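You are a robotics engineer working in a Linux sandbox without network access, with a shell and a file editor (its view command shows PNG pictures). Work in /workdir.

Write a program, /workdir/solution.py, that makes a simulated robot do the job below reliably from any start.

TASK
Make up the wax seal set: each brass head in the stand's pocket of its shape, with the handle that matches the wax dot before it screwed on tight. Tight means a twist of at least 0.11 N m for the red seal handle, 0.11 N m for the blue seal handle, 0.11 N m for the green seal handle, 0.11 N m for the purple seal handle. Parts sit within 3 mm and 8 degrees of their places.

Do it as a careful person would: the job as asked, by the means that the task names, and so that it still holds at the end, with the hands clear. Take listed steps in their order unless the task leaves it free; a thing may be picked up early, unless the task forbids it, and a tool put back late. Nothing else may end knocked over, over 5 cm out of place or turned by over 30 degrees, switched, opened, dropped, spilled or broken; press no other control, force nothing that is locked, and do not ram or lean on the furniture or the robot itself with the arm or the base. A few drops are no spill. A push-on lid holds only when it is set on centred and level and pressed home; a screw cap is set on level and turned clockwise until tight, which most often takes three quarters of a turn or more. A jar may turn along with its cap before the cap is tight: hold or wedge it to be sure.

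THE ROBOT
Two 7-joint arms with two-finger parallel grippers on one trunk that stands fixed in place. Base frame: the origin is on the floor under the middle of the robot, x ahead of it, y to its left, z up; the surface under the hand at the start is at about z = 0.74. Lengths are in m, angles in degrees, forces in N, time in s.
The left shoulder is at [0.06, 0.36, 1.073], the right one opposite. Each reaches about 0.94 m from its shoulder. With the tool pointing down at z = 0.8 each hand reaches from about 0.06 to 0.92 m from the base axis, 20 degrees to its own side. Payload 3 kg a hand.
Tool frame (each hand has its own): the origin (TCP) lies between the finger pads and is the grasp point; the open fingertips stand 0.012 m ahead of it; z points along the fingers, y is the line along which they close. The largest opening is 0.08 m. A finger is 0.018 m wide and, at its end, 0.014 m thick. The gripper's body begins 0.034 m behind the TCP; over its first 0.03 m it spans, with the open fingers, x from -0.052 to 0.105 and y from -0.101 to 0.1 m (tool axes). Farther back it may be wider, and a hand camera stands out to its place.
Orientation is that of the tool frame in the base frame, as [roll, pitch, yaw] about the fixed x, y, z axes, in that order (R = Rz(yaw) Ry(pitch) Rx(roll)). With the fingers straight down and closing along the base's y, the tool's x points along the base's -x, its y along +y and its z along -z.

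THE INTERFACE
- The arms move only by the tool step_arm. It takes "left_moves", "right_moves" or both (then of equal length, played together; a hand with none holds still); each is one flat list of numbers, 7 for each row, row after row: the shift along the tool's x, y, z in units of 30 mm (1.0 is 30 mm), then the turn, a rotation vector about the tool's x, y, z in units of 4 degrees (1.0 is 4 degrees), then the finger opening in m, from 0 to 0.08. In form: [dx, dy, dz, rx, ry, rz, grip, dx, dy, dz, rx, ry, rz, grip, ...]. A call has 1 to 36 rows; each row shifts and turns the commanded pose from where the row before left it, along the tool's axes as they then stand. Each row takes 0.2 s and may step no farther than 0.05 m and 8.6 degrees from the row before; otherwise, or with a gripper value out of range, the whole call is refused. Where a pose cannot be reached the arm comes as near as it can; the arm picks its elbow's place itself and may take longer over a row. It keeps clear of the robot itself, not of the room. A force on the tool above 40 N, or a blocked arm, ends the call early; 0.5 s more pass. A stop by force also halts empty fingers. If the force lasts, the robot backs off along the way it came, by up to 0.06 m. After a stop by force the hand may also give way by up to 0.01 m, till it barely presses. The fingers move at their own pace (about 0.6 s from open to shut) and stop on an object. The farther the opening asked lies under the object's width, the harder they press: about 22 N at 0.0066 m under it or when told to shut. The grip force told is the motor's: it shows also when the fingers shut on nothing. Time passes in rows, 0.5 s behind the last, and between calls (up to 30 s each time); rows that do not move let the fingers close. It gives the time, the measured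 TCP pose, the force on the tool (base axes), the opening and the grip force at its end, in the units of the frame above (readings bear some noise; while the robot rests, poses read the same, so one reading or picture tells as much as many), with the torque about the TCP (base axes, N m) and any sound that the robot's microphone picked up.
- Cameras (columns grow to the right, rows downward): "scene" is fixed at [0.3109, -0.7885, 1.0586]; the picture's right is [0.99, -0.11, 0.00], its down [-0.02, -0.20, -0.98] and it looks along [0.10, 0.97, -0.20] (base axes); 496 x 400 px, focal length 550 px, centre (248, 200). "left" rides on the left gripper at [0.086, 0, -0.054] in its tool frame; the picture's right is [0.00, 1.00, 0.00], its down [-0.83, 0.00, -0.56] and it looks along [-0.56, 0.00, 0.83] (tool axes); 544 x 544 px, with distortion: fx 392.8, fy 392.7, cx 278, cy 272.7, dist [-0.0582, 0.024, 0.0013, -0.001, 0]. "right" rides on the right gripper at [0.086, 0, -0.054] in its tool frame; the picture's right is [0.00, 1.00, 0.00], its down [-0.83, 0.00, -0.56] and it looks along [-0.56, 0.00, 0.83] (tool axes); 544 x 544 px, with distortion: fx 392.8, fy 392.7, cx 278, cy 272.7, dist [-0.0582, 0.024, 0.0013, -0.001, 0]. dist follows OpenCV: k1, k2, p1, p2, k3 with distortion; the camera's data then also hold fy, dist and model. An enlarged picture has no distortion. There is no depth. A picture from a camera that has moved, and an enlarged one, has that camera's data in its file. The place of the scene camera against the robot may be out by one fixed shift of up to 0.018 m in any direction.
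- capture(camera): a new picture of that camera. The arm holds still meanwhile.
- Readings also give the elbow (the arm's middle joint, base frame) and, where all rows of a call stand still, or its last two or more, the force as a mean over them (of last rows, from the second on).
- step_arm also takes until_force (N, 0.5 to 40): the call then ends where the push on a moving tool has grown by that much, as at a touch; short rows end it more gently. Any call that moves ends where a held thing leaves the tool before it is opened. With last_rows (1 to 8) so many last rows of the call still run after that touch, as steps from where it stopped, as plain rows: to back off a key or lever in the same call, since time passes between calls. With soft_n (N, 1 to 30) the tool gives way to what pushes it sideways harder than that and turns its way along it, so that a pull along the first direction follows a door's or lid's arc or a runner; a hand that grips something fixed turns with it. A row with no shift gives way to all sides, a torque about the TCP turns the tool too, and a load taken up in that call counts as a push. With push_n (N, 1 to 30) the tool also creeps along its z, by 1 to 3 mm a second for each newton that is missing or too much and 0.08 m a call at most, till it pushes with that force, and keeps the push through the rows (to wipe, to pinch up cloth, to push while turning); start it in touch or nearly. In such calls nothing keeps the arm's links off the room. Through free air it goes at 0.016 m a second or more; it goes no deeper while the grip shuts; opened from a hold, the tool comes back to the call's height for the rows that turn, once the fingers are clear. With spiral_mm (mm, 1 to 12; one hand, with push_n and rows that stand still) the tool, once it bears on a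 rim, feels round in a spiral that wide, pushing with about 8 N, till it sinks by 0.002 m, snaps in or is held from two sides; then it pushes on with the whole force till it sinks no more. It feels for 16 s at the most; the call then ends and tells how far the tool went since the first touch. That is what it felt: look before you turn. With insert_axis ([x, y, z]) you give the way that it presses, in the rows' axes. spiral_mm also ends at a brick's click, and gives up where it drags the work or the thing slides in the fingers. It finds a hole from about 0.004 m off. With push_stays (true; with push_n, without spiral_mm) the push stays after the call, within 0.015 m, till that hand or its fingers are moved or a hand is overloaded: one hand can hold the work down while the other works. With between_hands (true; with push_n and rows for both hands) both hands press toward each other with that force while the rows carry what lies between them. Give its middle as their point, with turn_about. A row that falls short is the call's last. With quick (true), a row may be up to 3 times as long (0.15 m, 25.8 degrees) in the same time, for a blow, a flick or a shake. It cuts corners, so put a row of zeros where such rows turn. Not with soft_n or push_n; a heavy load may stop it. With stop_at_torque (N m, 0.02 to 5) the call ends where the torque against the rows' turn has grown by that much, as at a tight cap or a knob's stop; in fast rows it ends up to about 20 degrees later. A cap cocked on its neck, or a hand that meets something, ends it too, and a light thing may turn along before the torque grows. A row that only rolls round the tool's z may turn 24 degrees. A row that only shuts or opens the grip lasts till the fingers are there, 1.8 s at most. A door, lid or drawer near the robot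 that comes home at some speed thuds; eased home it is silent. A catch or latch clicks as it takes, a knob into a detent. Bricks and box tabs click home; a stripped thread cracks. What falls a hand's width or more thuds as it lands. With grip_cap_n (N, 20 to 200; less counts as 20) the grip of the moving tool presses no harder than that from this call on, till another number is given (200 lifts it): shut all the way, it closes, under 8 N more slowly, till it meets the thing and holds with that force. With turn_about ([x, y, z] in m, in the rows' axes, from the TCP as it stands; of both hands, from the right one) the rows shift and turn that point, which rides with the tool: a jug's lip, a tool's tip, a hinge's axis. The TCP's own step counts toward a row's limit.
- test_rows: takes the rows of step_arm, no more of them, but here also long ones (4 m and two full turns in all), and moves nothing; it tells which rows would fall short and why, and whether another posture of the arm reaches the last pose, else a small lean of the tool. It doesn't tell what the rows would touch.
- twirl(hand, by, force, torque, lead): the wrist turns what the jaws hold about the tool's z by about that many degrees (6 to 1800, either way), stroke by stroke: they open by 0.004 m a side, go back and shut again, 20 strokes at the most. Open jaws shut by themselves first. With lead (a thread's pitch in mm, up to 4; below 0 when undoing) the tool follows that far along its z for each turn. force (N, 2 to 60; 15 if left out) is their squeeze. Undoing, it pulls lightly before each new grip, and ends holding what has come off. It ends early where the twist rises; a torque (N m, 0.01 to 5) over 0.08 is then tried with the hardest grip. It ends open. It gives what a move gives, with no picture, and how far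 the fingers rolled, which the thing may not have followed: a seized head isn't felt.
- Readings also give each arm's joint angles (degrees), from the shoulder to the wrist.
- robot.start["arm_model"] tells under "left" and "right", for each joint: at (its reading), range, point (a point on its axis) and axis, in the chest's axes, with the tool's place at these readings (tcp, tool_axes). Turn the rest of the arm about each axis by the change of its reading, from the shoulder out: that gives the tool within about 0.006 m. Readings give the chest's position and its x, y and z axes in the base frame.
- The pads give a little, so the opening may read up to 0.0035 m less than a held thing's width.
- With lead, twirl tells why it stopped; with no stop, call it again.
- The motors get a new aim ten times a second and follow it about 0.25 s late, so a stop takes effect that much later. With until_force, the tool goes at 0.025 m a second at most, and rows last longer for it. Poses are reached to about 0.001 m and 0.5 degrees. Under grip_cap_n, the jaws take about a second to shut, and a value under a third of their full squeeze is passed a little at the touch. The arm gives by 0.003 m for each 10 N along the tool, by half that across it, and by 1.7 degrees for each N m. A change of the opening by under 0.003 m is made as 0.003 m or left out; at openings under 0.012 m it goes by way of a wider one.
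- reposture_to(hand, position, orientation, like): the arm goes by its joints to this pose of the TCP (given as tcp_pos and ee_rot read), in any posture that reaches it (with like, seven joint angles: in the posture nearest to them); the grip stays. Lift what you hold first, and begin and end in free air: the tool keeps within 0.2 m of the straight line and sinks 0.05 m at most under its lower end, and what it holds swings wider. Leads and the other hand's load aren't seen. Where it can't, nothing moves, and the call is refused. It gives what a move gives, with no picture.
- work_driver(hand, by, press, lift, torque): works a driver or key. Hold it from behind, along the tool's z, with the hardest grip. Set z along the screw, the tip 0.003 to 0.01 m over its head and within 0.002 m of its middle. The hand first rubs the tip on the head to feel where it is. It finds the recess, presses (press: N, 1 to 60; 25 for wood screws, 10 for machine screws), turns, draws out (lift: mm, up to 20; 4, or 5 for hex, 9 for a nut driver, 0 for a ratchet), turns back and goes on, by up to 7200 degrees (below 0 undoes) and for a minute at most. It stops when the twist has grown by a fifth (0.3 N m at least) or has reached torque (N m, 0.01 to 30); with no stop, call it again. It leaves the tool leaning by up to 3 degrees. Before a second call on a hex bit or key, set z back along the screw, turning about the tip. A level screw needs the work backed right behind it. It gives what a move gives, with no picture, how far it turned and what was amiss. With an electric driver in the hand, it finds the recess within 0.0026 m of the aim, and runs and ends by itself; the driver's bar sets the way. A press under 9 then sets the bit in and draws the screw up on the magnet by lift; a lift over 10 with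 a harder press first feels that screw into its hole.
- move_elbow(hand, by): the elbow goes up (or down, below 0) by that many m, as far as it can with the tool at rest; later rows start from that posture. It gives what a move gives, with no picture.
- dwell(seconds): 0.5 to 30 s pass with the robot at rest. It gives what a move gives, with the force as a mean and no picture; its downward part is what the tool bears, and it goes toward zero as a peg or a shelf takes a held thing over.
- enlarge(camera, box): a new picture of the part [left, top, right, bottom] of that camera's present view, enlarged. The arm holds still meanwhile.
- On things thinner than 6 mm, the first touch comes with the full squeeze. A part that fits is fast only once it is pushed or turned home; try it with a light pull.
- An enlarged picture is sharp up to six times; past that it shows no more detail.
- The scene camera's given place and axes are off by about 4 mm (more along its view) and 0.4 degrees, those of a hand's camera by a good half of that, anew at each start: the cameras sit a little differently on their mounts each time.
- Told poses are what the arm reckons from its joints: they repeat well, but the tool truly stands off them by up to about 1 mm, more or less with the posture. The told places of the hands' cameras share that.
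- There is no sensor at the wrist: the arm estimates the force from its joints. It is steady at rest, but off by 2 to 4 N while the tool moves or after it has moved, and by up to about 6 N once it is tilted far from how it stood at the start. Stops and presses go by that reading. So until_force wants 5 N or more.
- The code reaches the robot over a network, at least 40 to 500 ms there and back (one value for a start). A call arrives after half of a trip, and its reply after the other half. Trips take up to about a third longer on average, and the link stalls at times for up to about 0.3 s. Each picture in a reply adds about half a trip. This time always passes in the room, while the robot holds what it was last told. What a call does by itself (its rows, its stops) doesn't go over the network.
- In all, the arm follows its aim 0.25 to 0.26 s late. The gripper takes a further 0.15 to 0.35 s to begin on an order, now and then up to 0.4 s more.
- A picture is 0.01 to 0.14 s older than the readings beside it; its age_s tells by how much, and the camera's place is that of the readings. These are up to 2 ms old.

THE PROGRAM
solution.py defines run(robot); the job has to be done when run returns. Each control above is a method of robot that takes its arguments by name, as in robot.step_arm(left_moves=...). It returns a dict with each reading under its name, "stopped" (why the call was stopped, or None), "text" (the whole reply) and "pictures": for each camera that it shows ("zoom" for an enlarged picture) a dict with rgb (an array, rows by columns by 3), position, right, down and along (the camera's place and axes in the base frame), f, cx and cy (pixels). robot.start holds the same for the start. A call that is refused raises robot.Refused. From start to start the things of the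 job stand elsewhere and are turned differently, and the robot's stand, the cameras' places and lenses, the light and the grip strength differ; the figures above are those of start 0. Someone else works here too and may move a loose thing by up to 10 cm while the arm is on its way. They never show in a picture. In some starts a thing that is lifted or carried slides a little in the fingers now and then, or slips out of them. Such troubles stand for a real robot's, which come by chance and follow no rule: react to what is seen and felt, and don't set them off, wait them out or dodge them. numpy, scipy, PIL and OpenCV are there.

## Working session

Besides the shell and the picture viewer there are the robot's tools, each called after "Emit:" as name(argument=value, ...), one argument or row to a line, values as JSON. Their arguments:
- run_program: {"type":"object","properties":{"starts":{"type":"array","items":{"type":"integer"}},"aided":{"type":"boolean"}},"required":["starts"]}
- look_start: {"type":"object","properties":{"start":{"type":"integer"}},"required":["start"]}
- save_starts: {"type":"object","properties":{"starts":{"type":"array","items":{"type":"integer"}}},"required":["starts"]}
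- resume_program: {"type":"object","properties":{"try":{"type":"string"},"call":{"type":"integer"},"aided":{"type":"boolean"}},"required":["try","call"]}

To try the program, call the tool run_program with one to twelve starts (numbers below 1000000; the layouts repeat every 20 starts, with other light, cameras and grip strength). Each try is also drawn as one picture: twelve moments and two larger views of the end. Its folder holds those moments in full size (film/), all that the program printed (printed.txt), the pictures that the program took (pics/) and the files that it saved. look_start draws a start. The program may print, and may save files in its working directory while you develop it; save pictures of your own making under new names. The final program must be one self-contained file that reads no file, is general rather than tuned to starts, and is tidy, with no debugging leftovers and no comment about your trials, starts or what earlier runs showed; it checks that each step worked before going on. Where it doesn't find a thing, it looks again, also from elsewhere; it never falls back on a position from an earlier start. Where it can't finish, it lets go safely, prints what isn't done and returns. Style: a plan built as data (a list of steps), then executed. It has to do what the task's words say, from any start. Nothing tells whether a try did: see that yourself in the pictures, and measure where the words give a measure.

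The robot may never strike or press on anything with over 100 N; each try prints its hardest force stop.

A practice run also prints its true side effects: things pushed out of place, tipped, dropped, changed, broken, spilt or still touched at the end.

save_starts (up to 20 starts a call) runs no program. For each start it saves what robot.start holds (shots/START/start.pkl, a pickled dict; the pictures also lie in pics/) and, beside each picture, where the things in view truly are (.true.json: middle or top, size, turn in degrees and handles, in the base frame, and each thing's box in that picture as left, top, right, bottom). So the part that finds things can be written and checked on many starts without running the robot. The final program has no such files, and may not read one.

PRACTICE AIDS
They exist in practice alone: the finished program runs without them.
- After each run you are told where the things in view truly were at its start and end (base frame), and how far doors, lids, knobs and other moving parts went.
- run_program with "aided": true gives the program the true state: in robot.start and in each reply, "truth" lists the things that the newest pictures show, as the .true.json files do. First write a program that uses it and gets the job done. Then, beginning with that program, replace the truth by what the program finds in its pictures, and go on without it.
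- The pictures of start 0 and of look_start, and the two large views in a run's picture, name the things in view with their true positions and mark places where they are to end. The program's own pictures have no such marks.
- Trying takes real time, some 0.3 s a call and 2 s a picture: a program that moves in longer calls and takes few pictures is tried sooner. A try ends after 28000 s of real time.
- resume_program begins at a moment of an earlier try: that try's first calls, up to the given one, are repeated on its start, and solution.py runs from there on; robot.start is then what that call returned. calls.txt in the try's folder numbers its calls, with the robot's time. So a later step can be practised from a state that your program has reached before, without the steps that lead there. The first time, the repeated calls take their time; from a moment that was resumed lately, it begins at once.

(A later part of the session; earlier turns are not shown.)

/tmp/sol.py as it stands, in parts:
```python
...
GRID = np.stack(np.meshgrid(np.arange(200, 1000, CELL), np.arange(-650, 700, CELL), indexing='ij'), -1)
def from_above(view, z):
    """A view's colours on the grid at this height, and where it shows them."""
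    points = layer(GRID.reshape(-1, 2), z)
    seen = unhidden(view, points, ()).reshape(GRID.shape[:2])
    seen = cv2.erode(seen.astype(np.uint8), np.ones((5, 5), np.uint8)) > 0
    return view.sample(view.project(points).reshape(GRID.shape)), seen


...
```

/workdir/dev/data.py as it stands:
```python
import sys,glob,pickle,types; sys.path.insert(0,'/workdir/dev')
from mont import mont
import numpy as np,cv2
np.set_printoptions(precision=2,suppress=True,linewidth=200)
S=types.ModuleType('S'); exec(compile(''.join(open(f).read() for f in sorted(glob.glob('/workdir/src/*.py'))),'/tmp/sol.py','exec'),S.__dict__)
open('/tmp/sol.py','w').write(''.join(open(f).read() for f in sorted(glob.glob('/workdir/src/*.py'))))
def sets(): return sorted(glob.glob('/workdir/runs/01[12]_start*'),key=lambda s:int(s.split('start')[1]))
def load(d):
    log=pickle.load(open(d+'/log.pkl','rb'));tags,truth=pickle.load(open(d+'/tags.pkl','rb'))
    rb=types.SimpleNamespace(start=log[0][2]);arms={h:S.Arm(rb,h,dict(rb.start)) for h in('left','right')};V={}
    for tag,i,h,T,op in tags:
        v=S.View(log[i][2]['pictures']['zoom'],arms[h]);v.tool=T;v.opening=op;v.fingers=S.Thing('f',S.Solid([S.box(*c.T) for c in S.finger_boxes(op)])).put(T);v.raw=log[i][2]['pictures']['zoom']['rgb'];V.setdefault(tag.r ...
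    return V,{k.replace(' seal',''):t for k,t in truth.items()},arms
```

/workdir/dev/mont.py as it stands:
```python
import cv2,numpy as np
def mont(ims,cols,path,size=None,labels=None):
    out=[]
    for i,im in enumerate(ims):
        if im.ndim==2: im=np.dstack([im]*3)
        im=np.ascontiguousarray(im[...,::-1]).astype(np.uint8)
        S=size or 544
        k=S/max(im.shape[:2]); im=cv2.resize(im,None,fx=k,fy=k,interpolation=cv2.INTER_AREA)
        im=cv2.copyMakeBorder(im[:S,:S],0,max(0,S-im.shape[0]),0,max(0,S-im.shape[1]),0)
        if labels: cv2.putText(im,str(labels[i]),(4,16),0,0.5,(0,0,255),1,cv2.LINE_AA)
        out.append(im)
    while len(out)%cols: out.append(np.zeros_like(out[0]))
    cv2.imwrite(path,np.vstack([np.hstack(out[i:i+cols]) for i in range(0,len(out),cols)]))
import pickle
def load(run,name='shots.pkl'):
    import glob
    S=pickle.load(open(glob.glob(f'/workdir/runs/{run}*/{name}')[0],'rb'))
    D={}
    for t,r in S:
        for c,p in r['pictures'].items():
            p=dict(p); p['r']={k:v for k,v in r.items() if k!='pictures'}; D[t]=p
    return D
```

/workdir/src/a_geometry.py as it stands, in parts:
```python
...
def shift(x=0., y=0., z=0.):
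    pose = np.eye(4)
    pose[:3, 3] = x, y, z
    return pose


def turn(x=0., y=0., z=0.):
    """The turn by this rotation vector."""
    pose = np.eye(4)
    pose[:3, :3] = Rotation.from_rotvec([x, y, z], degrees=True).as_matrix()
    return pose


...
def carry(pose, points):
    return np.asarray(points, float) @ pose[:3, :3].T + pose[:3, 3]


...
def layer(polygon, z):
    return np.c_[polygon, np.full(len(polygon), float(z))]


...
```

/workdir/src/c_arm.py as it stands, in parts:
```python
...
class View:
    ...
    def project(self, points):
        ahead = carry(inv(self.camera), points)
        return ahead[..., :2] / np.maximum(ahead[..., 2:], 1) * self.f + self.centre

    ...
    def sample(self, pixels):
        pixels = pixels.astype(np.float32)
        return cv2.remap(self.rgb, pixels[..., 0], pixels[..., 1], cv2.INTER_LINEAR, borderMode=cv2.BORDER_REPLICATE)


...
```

View /workdir/start0/pics/000_scene.png

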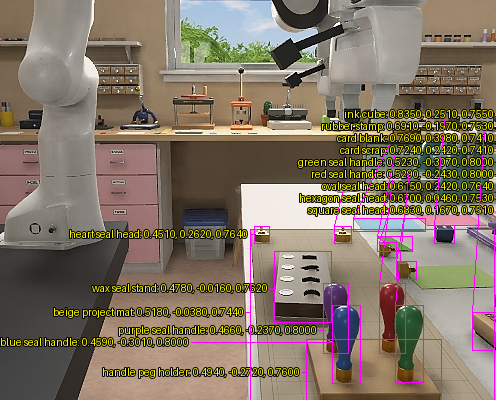

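```bash
cd /workdir && ls shots shots/1 shots/1/pics && python3 -c "
import json,glob
for s in (0,11):
    T={}
    for f in glob.glob(f'shots/{s}/**/*.true.json',recursive=True):
        d=json.load(open(f))
        d=d if isinstance(d,list) else d.get('things',d)
        for t in d: T[t['name']]=t
    print(s)
    for n,t in T.items(): print('  ',n,{k:v for k,v in t.items() if k not in('name','box')})
" | cut -c1-220; ls runs; ls runs/012_start22; cat dev/base.py | head -60
```

```text
shots:
0
1
10
11
12
13
14
15
16
17
18
19
2
3
4
5
6
7
8
9

shots/1:
pics
start.pkl

shots/1/pics:
000_left.json
000_left.png
000_left.true.json
000_right.json
000_right.png
000_right.true.json
000_scene.json
000_scene.png
000_scene.true.json
0
   wax seal stand {'centre': [0.478, -0.016, 0.762], 'size': [0.235, 0.08, 0.026], 'yaw': -102.0, 'tilt': 0, 'foot_top_z': [0.749, 0.775]}
   square seal head {'centre': [0.683, 0.167, 0.751], 'size': [0.023, 0.023, 0.03], 'yaw': 61.0, 'tilt': 90, 'foot_top_z': [0.74, 0.763]}
   heart seal head {'centre': [0.451, 0.262, 0.764], 'size': [0.031, 0.029, 0.03], 'yaw': -81.0, 'tilt': 0, 'foot_top_z': [0.749, 0.779]}
   hexagon seal head {'centre': [0.67, 0.046, 0.753], 'size': [0.029, 0.025, 0.03], 'yaw': 81.0, 'tilt': 90, 'foot_top_z': [0.734, 0.771]}
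   oval seal head {'centre': [0.615, 0.242, 0.764], 'size': [0.033, 0.022, 0.03], 'yaw': 159.0, 'tilt': 0, 'foot_top_z': [0.749, 0.779]}
   red seal handle {'centre': [0.529, -0.243, 0.8], 'size': [0.028, 0.028, 0.079], 'yaw': 174.0, 'tilt': 0, 'foot_top_z': [0.761, 0.84]}
   blue seal handle {'centre': [0.459, -0.301, 0.8], 'size': [0.028, 0.028, 0.079], 'yaw': 174.0, 'tilt': 0, 'foot_top_z': [0.761, 0.84]}
   green seal handle {'centre': [0.523, -0.307, 0.8], 'size': [0.028, 0.028, 0.079], 'yaw': 174.0, 'tilt': 0, 'foot_top_z': [0.761, 0.84]}
   purple seal handle {'centre': [0.466, -0.237, 0.8], 'size': [0.028, 0.028, 0.079], 'yaw': 174.0, 'tilt': 0, 'foot_top_z': [0.761, 0.84]}
   handle peg holder {'centre': [0.494, -0.272, 0.76], 'size': [0.12, 0.12, 0.022], 'yaw': -96.0, 'tilt': 0, 'foot_top_z': [0.749, 0.77]}
   card scrap {'centre': [0.724, 0.242, 0.741], 'size': [0.03, 0.1, 0.001], 'yaw': -176.0, 'tilt': 0, 'foot_top_z': [0.74, 0.741]}
   card blank {'centre': [0.769, 0.398, 0.741], 'size': [0.108, 0.14, 0.001], 'yaw': -97.0, 'tilt': 0, 'foot_top_z': [0.74, 0.741]}
   beige project mat {'centre': [0.518, -0.038, 0.744], 'size': [0.78, 0.235, 0.009], 'yaw': -96.0, 'tilt': 0, 'foot_top_z': [0.74, 0.749]}
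   rubber stamp {'centre': [0.758, -0.133, 0.753], 'size': [0.06, 0.04, 0.027], 'yaw': -95.0, 'tilt': 0, 'foot_top_z': [0.74, 0.767]}
   ink cube {'centre': [0.835, 0.251, 0.755], 'size': [0.034, 0.034, 0.03], 'yaw': -106.0, 'tilt': 0, 'foot_top_z': [0.74, 0.77]}
11
   wax seal stand {'centre': [0.684, 0.237, 0.762], 'size': [0.235, 0.08, 0.026], 'yaw': -170.0, 'tilt': 0, 'foot_top_z': [0.749, 0.775]}
   square seal head {'centre': [0.781, 0.37, 0.758], 'size': [0.023, 0.023, 0.03], 'yaw': -36.0, 'tilt': 36, 'foot_top_z': [0.739, 0.777]}
   heart seal head {'centre': [0.529, 0.043, 0.764], 'size': [0.031, 0.029, 0.03], 'yaw': 157.0, 'tilt': 0, 'foot_top_z': [0.749, 0.779]}
   hexagon seal head {'centre': [0.765, 0.112, 0.759], 'size': [0.029, 0.025, 0.03], 'yaw': -1.0, 'tilt': 27, 'foot_top_z': [0.739, 0.78]}
   oval seal head {'centre': [0.527, -0.017, 0.764], 'size': [0.033, 0.022, 0.03], 'yaw': -106.0, 'tilt': 0, 'foot_top_z': [0.749, 0.779]}
   red seal handle {'centre': [0.655, -0.126, 0.8], 'size': [0.028, 0.028, 0.079], 'yaw': 177.0, 'tilt': 0, 'foot_top_z': [0.761, 0.84]}
   blue seal handle {'centre': [0.588, -0.187, 0.8], 'size': [0.028, 0.028, 0.079], 'yaw': 177.0, 'tilt': 0, 'foot_top_z': [0.761, 0.84]}
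   green seal handle {'centre': [0.652, -0.19, 0.8], 'size': [0.028, 0.028, 0.079], 'yaw': 177.0, 'tilt': 0, 'foot_top_z': [0.761, 0.84]}
   purple seal handle {'centre': [0.591, -0.123, 0.8], 'size': [0.028, 0.028, 0.079], 'yaw': 177.0, 'tilt': 0, 'foot_top_z': [0.761, 0.84]}
   handle peg holder {'centre': [0.622, -0.157, 0.76], 'size': [0.12, 0.12, 0.022], 'yaw': -93.0, 'tilt': 0, 'foot_top_z': [0.749, 0.77]}
   beige project mat {'centre': [0.633, 0.078, 0.744], 'size': [0.78, 0.235, 0.009], 'yaw': -93.0, 'tilt': 0, 'foot_top_z': [0.74, 0.749]}
   envelope {'centre': [0.839, -0.259, 0.741], 'size': [0.146, 0.111, 0.001], 'yaw': -91.0, 'tilt': 0, 'foot_top_z': [0.74, 0.741]}
   rubber stamp {'centre': [0.826, -0.108, 0.753], 'size': [0.06, 0.04, 0.027], 'yaw': -87.0, 'tilt': 0, 'foot_top_z': [0.74, 0.767]}
002_start0
003_start12
004_start12
005_start12
006_start12
007_start12
008_start12
009_start12
010_start12
011_start0
011_start1
012_start22
012_start24
012_start25
012_start26
012_start29
012_start31
012_start33
012_start35
012_start37
012_start38
013_start20
calls.txt
film
film.png
log.pkl
pics
printed.txt
solution.py
tags.pkl
import numpy as np, pickle, time
from scipy.spatial.transform import Rotation as Rot
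np.set_printoptions(precision=4,suppress=True,linewidth=200)
def down(yaw=0.,tilt=0.):
    return Rot.from_euler('z',yaw,degrees=True).as_matrix()@np.diag([-1.,1,-1])@Rot.from_euler('y',tilt,degrees=True).as_matrix()
class B:
    def __init__(s,robot):
        s.r=robot; s.last=robot.start; s.grip={h:robot.start[h+'_opening'] for h in('left','right')}; s.shots=[]
        s.grip={h:min(0.08,v) for h,v in s.grip.items()}; s.cmd={h:s.pose(h) for h in s.grip}
    def pose(s,h):
        return np.array(s.last[h+'_tcp_pos']),Rot.from_euler('xyz',s.last[h+'_ee_rot'],degrees=True).as_matrix()
    def call(s,name,**k):
        t=time.time(); r=getattr(s.r,name)(**k)
        if 'left_tcp_pos' in r: s.last=r
        return r
    def rows(s,h,p,R,grip,step=0.03,turn=7.):
        p0,R0=s.cmd[h]; rv=Rot.from_matrix(R0.T@R).as_rotvec(degrees=True)
        n=max(1,int(np.ceil(max(np.linalg.norm(p-p0)/step,np.linalg.norm(rv)/turn))))
        out=[];Rc=R0
        for i in range(n):
            out+= list(Rc.T@(p-p0)/n/0.03)+list(rv/n/4)+[grip]
            Rc=Rc@Rot.from_rotvec(rv/n,degrees=True).as_matrix()
        return [float(x) for x in out]
    def go(s,h,p,R=None,grip=None,step=0.03,turn=7.,**k):
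        if R is None:R=s.cmd[h][1]
        if grip is not None:s.grip[h]=grip
        p=np.array(p,float)
        rows=s.rows(h,p,R,s.grip[h],step,turn)
        for i in range(0,len(rows),7*36):
            r=s.call('step_arm',**{h+'_moves':rows[i:i+7*36]},**k)
            if r['stopped']:break
        q,Q=s.pose(h); s.cmd[h]=(q,Q) if r['stopped'] or 'push_n' in k or 'soft_n' in k else (p,R)
        print(h,'go',p,'err',(q-p)*1e3,Rot.from_matrix(R.T@Q).as_rotvec(degrees=True),'F',r[h+'_contact_force'],'M',r[h+'_moment'],'op',r[h+'_opening'],r[h+'_grip_force'],r['stopped'],'t',r['time_s'])
        return r
    def keep(s,r,tag):
        s.shots.append((tag,r))
    def zoom(s,h,P,half,tag=''):
        p,R=s.pose(h); c=p+R@[0.086,0,-0.054]; d=R.T@(np.array(P)-c)
        x=d[1];y=d@[-0.8264,0,-0.563];z=d@[-0.563,0,0.8264]
        u=278+392.8*x/z;v=272.7+392.8*y/z;w=392.8*half/z
        r=s.call('enlarge',camera=h,box=[int(max(0,u-w)),int(max(0,v-w)),int(min(543,u+w)),int(min(543,v+w))]); s.keep(r,tag); return r
    def save(s,n='shots.pkl'):
        pickle.dump(s.shots,open(n,'wb'))
def truth(r,name):
    for t in r['truth']:
        if name in t['name']: return t
def szoom(b,P,half,tag):
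    c=b.r.start['pictures']['scene'] if 'scene' in b.r.start['pictures'] else SC
    d=np.array(P)-c['position'];z=d@c['along'];u=c['cx']+c['f']*(d@c['right'])/z;v=c['cy']+c['f']*(d@c['down'])/z;w=c['f']*half/z
    b.keep(b.call('enlarge',camera='scene',box=[int(max(0,u-w)),int(max(0,v-w)),int(min(495,u+w)),int(min(399,v+w))]),tag)
def fine(b,h,p,R,n=3,**k):
    for i in range(n):
        b.go(h,p,R,**k)
        if np.linalg.norm(b.pose(h)[0]-p)<0.0004:break

def brief(r,h):
    o='left' if h=='right' else 'right'
    print(' | '.join(l for l in r['text'].split('\n') if not l.startswith((o,'chest',h+'_elbow',h+'_joint'))).replace(h+'_',''))
import pickle as _p
SC=_p.load(open('/workdir/shots/12/start.pkl','rb'))['pictures']['scene']
```

```bash
cd /workdir && cat > dev/maps.py <<'E'
import json,glob,cv2,numpy as np
def truth(s):
    T={}
    for f in glob.glob(f'/workdir/shots/{s}/**/*.true.json',recursive=True):
        d=json.load(open(f)); d=d if isinstance(d,list) else d.get('things',d)
        for t in d: T[t['name']]=t
    return T
if __name__=='__main__':
  ims=[]
  for s in range(20):
    T=truth(s);im=np.full((260,400,3),255,np.uint8)
    P=lambda x,y:(int((0.55-y)*380),int((0.98-x)*380))
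    for n,t in sorted(T.items(),key=lambda k:k[1]['foot_top_z'][1]):
        c=np.array(t['centre'][:2]);a=np.radians(t['yaw']);R=np.array([[np.cos(a),-np.sin(a)],[np.sin(a),np.cos(a)]])
        q=[P(*(c+R@(np.array(k)*t['size'][:2]/2))) for k in((1,1),(1,-1),(-1,-1),(-1,1))]
        col=(0,160,220) if 'head' in n else (200,0,0) if 'seal handle' in n else (40,40,90) if 'stand' in n else (150,150,150)
        cv2.polylines(im,[np.array(q)],True,col,1)
        if 'seal head' in n: cv2.putText(im,n[:3]+(str(t['tilt']) if t['tilt'] else ''),P(*c),0,.35,(0,0,255))
        if 'stand' in n: cv2.circle(im,P(*(c+R@[-.0825,.011])),4,col,1)
    cv2.putText(im,str(s),(5,15),0,.5,(0,0,0));cv2.rectangle(im,(0,0),(399,259),(0,0,0))
    ims.append(im)
  cv2.imwrite('/workdir/v/maps.png',np.vstack([np.hstack(ims[i:i+4]) for i in range(0,20,4)]))
E
python3 dev/maps.py
```

```text
(no output)
```

View /workdir/v/maps.png

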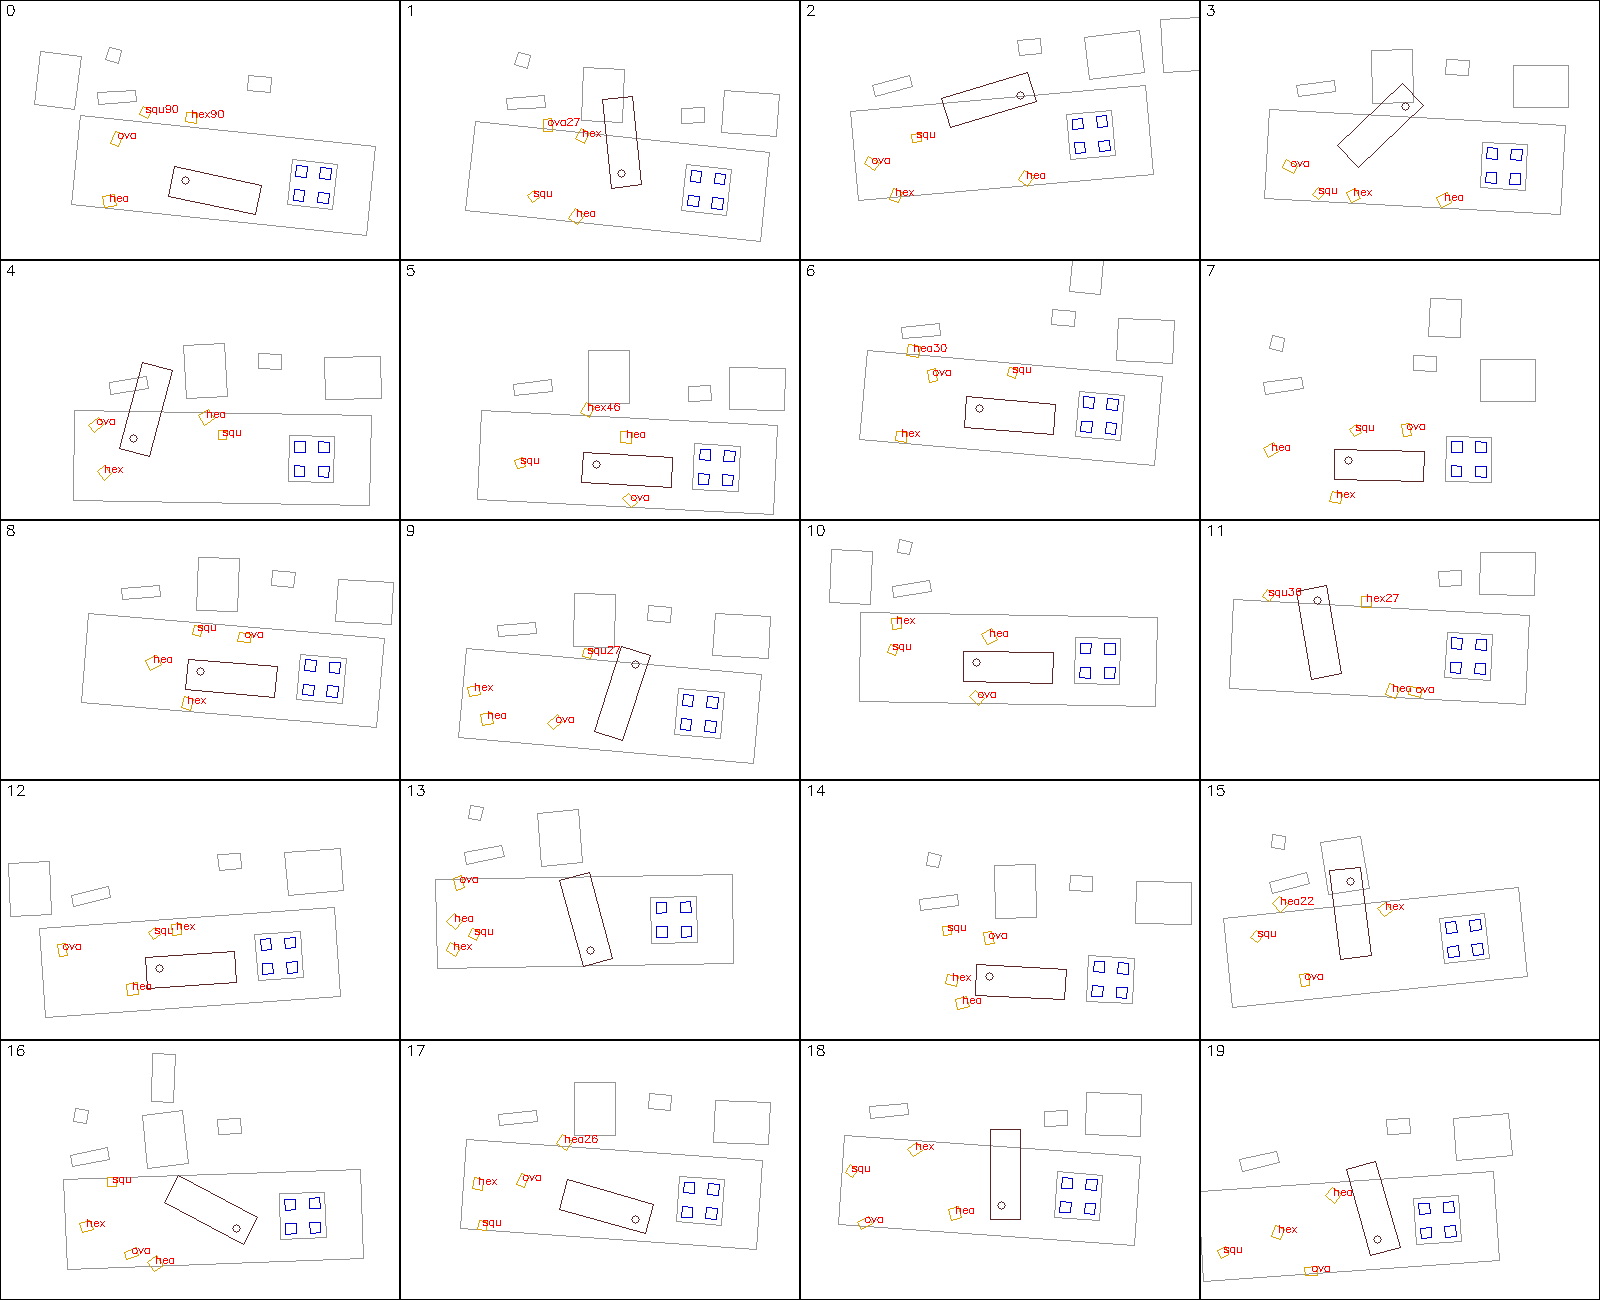

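```bash
cd /workdir/dev && cat > t6.py <<'E'
from data import *
for d in sets():
    V,T,A=load(d);t=T['beige project mat'];M=S.shift(*np.array(t['centre'])*1e3)@S.turn(z=t['yaw'])
    own=S.carry(S.inv(M),S.layer(S.GRID.reshape(-1,2),749));inside=(abs(own[:,:2])<S.MAT_SIZE/2-8).all(1).reshape(S.GRID.shape[:2])
    o=[]
    for v in V['survey']:
        c,seen=S.from_above(v,749);m=np.median(c[seen&inside],0);o.append('%3d %.2f %.2f'%(m[1],m[0]/m[1],m[2]/m[1]))
    v=V['red handle'][0];P=np.array(T['red handle']['centre'])*1e3
    px=v.project(P+np.array([[0,0,z] for z in range(5,30)]));m=np.median(v.sample(px[None])[0],0)
    print(d[-2:],' | '.join(o),' red',m)
E
OMP_NUM_THREADS=1 python3 t6.py; grep -h -i -A12 "twirl" ../runs/00[6-9]*/printed.txt | cut -c1-420 | head -40
```

```text
t0 144 1.06 0.88 | 149 1.06 0.87 | 218 1.05 0.89 | 233 1.04 0.90  red [140.18  33.3   40.15]
t1 150 1.05 0.89 | 137 1.05 0.89 | 155 1.09 0.85 | 154 1.09 0.86  red [140.27  34.09  40.65]
22 160 1.01 0.93 | 164 1.01 0.93 | 149 0.98 0.93 | 150 0.98 0.93  red [156.87  38.22  44.91]
24 147 1.01 0.92 | 143 1.01 0.92 | 146 0.99 0.93 | 143 0.99 0.93  red [115.73  25.95  32.77]
25 181 1.09 0.86 | 172 1.10 0.86 | 146 1.07 0.85 | 144 1.06 0.86  red [176.89  42.98  48.34]
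26 152 1.03 0.90 | 149 1.03 0.90 | 160 1.03 0.90 | 165 1.03 0.91  red [129.36  31.27  38.02]
29 138 1.01 0.90 | 135 1.01 0.89 | 146 1.07 0.86 | 158 1.06 0.87  red [113.49  26.55  31.4 ]
31 158 1.04 0.85 | 170 1.04 0.86 | 167 1.05 0.90 | 169 1.05 0.90  red [176.63  41.38  46.77]
33 152 1.06 0.91 | 167 1.05 0.91 | 148 1.01 0.92 | 167 1.00 0.92  red [150.01  35.18  42.44]
35 157 0.97 0.93 | 153 0.98 0.93 | 132 1.06 0.88 | 146 1.05 0.89  red [131.21  33.27  40.85]
37 154 1.05 0.90 | 178 1.04 0.89 | 146 1.07 0.88 | 152 1.06 0.88  red [151.67  36.16  44.02]
38 151 1.05 0.88 | 171 1.05 0.89 | 156 1.05 0.88 | 165 1.05 0.88  red [156.21  38.14  41.39]
```

```bash
cd /workdir && for r in 005 006 007 008 009 010; do echo == $r; cut -c1-520 runs/${r}_start12/printed.txt | tail -7; done; cat dev/e5.py dev/e6.py; python3 - <<'E'
import pickle
log=pickle.load(open('/workdir/runs/012_start31/log.pkl','rb'))
seen=set()
for n,k,r in log:
    if n=='test_rows' and r['text'][:30] not in seen: seen.add(r['text'][:30]); print(r['text'][:700], list(r))
E
```

```text
== 005
[0.547, -0.15, 0.809] -176.0
right go [ 0.547 -0.15   0.835] err [-0.3  0.4 -0.5] [-0.0997  0.1003 -0.2999] F [1.1, 0.1, 0.6] M [0.07, 0.1, 0.02] op 0.0269 26.5 None t 56.6
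[0.547, -0.15, 0.801] -173.0
right go [ 0.547 -0.15   0.839] err [-0.6  0.3 -0.3] [-0.0995  0.2003 -0.2998] F [1.7, -0.1, -0.5] M [0.13, 0.24, 0.02] op 0.0262 26.9 None t 57.8
[0.547, -0.15, 0.805] -173.0
right go [ 0.547 -0.15   0.843] err [-0.4  0.2 -0.2] [-0.0997  0.1003 -0.2999] F [0.8, -0.2, -0.4] M [-0.05, 0.09, 0.06] op 0.0262 27.4 None t 59.1
[0.547, -0.15, 0.809] -173.0
== 006
right go [ 0.547 -0.15   0.824] err [-0.1  0.1 -0.4] [-0.0995 -0.2003  0.2998] F [0.2, 0.7, 2.0] M [0.05, 0.07, 0.04] op 0.0445 0.0 None t 60.9
right go [ 0.547 -0.15   0.824] err [-0.2  0.1 -0.5] [-0.0997 -0.1003  0.2999] F [0.2, 0.5, 1.9] M [0.06, 0.09, 0.04] op 0.0275 26.9 None t 62.7
right go [ 0.547 -0.15   0.931] err [-0.6 -0.2 -0.1] [-0.0998 -0.1002  0.1999] F [0.6, 1.3, 0.6] M [-0.21, 0.06, -0.05] op 0.0275 26.9 None t 65.1
([0.546, -0.151, 0.908], -176.0, 0)
right go [0.4862 0.1315 0.908 ] err [ 1.3  2.  -1. ] [-0.1    -0.0002  0.2   ] F [1.9, -0.5, 2.5] M [0.13, 0.15, -0.07] op 0.0275 26.6 None t 68.3
right go [0.4862 0.1315 0.865 ] err [ 1.5  1.2 -0.5] [-0.1    -0.0002  0.2   ] F [-0.4, -0.6, 3.0] M [0.07, 0.05, -0.06] op 0.0275 26.8 None t 69.5
([0.488, 0.133, 0.842], -176.0, 0) ([0.486, 0.132, 0.783], 95.0, 0)
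== 007
    touch ([0.486, 0.132, 0.836], -176.0, 0) ([0.486, 0.132, 0.783], 95.0, 0) ([0.48, 0.048, 0.762], -86.0, 0)
time_s: 103.5 | tcp_pos: [0.4841, 0.1309, 0.8469] | ee_rot: [-179.2, 0.1, 179.8] | contact_force: [0.0, 1.1, 1.3] | mean force: [0.07, 1.05, 1.38] | moment: [0.02, -0.02, 0.01] | opening: 0.0422 | grip_force: 0.0 | stops so far: 1, the hardest at 40 N | fingers rolled: 360.0 | strokes: 3
    tw0 ([0.485, 0.131, 0.835], -176.0, 0) ([0.485, 0.131, 0.783], 91.0, 0) ([0.48, 0.048, 0.762], -86.0, 0)
time_s: 133.7 | tcp_pos: [0.4841, 0.1319, 0.8459] | ee_rot: [-179.4, 0.1, 179.2] | contact_force: [1.1, -1.3, 1.2] | mean force: [1.09, -1.08, 1.18] | moment: [0.08, 0.14, 0.0] | opening: 0.0422 | grip_force: 0.1 | stops so far: 1, the hardest at 40 N | fingers rolled: 360.0 | strokes: 3
    tw1 ([0.485, 0.131, 0.834], -175.0, 0) ([0.485, 0.131, 0.783], 92.0, 0) ([0.48, 0.048, 0.762], -86.0, 0)
time_s: 162.6 | tcp_pos: [0.4844, 0.1311, 0.8451] | ee_rot: [-179.2, -0.4, 179.0] | contact_force: [0.3, 1.1, 1.6] | mean force: [0.18, 1.11, 1.7] | moment: [-0.15, -0.05, -0.03] | opening: 0.0422 | grip_force: 0.0 | stops so far: 1, the hardest at 40 N | fingers rolled: 360.0 | strokes: 3
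    tw2 ([0.485, 0.131, 0.832], -174.0, 0) ([0.485, 0.131, 0.783], 92.0, 0) ([0.48, 0.048, 0.762], -86.0, 0)
== 008
    tw0 ([0.485, 0.132, 0.829], -73.0, 0) ([0.485, 0.132, 0.783], 94.0, 0) ([0.48, 0.048, 0.762], -86.0, 0)
time_s: 251.5 | tcp_pos: [0.4859, 0.1321, 0.8418] | ee_rot: [-179.7, -0.8, 176.3] | contact_force: [0.2, -0.3, 1.2] | mean force: [0.32, -0.4, 1.26] | moment: [-0.07, 0.09, 0.1] | opening: 0.0419 | grip_force: 0.0 | stops so far: 1, the hardest at 40 N | fingers rolled: 83.0 | strokes: 3 | stopped: the twist at the wrist rose to the torque asked for
21.874390840530396
    tw1 ([0.486, 0.131, 0.829], -175.0, 0) ([0.486, 0.131, 0.783], 93.0, 0) ([0.48, 0.048, 0.762], -86.0, 0)
time_s: 265.1 | tcp_pos: [0.4863, 0.1318, 0.8418] | ee_rot: [-179.8, -0.8, 164.5] | contact_force: [0.1, -0.7, 1.9] | mean force: [0.19, -0.69, 1.77] | moment: [0.02, -0.03, -0.05] | opening: 0.0419 | grip_force: 0.1 | stops so far: 1, the hardest at 40 N | fingers rolled: 9.0 | strokes: 2 | stopped: the twist at the wrist rose to the torque asked for
11.147178173065186
    tw2 ([0.486, 0.131, 0.829], -176.0, 0) ([0.486, 0.131, 0.783], 94.0, 0) ([0.48, 0.048, 0.762], -86.0, 0)
== 009
    b11 ([0.486, 0.132, 0.829], -162.0, 1) ([0.486, 0.132, 0.783], 97.0, 1) ([0.48, 0.048, 0.762], -86.0, 0)
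-1.5 [-179.5, -0.9, 159.4] [-0.26, -0.06, -0.08] [-0.2, 2.1, 2.2] None []
-1.5 [-179.6, -1.0, 160.9] [-0.2, -0.05, -0.07] [0.5, 1.2, 2.5] None []
-1.5 [-179.6, -1.0, 162.7] [-0.12, 0.05, -0.12] [0.8, 1.0, 3.4] None []
    b14 ([0.486, 0.132, 0.829], -158.0, 1) ([0.486, 0.132, 0.783], 97.0, 0) ([0.48, 0.048, 0.762], -86.0, 0)
-1.5 [-179.7, -1.0, 164.3] [-0.16, 0.2, -0.09] [1.3, 0.9, 3.5] None []
dict_keys(['stopped', 'text', 'time_s', 'left_tcp_pos', 'left_ee_rot', 'left_contact_force', 'left_moment', 'left_opening', 'left_grip_force', 'left_joint angles', 'left_elbow', 'right_tcp_pos', 'right_ee_rot', 'right_contact_force', 'right_moment', 'right_opening', 'right_grip_force', 'right_joint angles', 'right_elbow', "right joints allow a turn about the tool's z of", 'chest position', 'chest axes', 'stops so far', 'truth', 'pictures'])
== 010
[0.4863, 0.1314, 0.8506] [-179.9, 0.0, 111.2] 114.3 [-0.04, 0.1, 0.12] [0.1, 1.4, 2.0] 0.0275 None 136.6 4.0
[0.4859, 0.132, 0.8512] [179.9, -0.1, 27.4] -135.2 [-0.11, 0.01, -0.02] [0.1, 0.5, 1.7] 0.0406 None 140.4 2.6
    s6 ([0.486, 0.131, 0.829], 53.0, 0) ([0.486, 0.131, 0.783], 93.0, 0) ([0.481, 0.048, 0.762], -86.0, 0)
[0.4862, 0.1315, 0.8512] [179.9, -0.1, 27.0] -135.0 [0.01, 0.06, 0.01] [0.2, 0.6, 2.1] 0.0275 None 142.0 1.2
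[0.4866, 0.1316, 0.8501] [179.9, 0.3, 157.0] 73.2 [0.13, 0.07, 0.12] [3.7, -3.0, 2.6] 0.0266 stopped in row 12 (right hand): the torque grew by the amount asked; the commanded pose is now the measured one 145.4 4.2
time_s: 145.4 | tcp_pos: [0.4866, 0.1316, 0.8501] | ee_rot: [179.9, 0.3, 157.0] | contact_force: [3.7, -3.0, 2.6] | moment: [0.13, 0.07, 0.12] | opening: 0.0266 | grip_force: 27.1 | right joints allow a turn about the tool's z of: [80.0, -310.0] | stops so far: 1, the hardest at 40 N | stopped in row 12 (right hand): the torque grew by the amount asked; the commanded pose is now the measured one
    end ([0.485, 0.132, 0.829], -158.0, 1) ([0.486, 0.132, 0.783], 97.0, 1) ([0.481, 0.048, 0.762], -86.0, 0)
def tr(b,n):
    t=truth(b.last,n);return t and (t['centre'],t['yaw'],t['tilt'])
def run(robot):
    b=B(robot);h='right';P=np.array([0.547,-0.150,0.761]);R=down(0)
    b.go(h,P+[0,0,0.063],R,grip=0.045);b.go(h,P+[0,0,0.063],R,grip=0);r=b.call('step_arm',right_moves=[0]*6+[0.])
    b.go(h,P+[0,0,0.17],R);p=b.pose(h)[0];b.zoom(h,p-[0,0,0.035],0.045,'hheld');print(tr(b,'red'))
    K=np.array([0.4862,0.1315,0.768])
    b.go(h,K+[0,0,0.14],R);b.go(h,K+[0,0,0.03+0.063+0.004],R);b.zoom(h,K+[0,0,0.035],0.03,'hhover');szoom(b,K+[0,0,0.04],0.04,'hhovers');print(tr(b,'red'),tr(b,'square'))
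    b.save()
def tr(b,n):
    t=truth(b.last,n);return t and (t['centre'],t['yaw'],t['tilt'])
def run(robot):
    b=B(robot);h='right';R=down(0)
    K=np.array([0.4862,0.1315,0.768])
    def look(tag):
        szoom(b,K+[0,0,0.03],0.03,tag);b.zoom(h,K+[0,0,0.03],0.03,tag+'h');print('   ',tag,tr(b,'red'),tr(b,'square'),tr(b,'stand'))
    for i in range(3):
        t=time.time();r=b.call('twirl',hand=h,by=1440 if i==0 else 120,force=15,lead=1.25,torque=0.13);brief(r,h);print(time.time()-t);look('tw%d'%i)
    b.save()
every row is in reach ['stopped', 'text', 'every row is in reach', 'truth', 'pictures']
right hand would fall short: row 1 (row 1: the arm is stretched; short by 0.054 m and 2.0 degrees; no clear posture reaches the last pose from here) ['stopped', 'text', 'right hand would fall short', 'truth', 'pictures']
```

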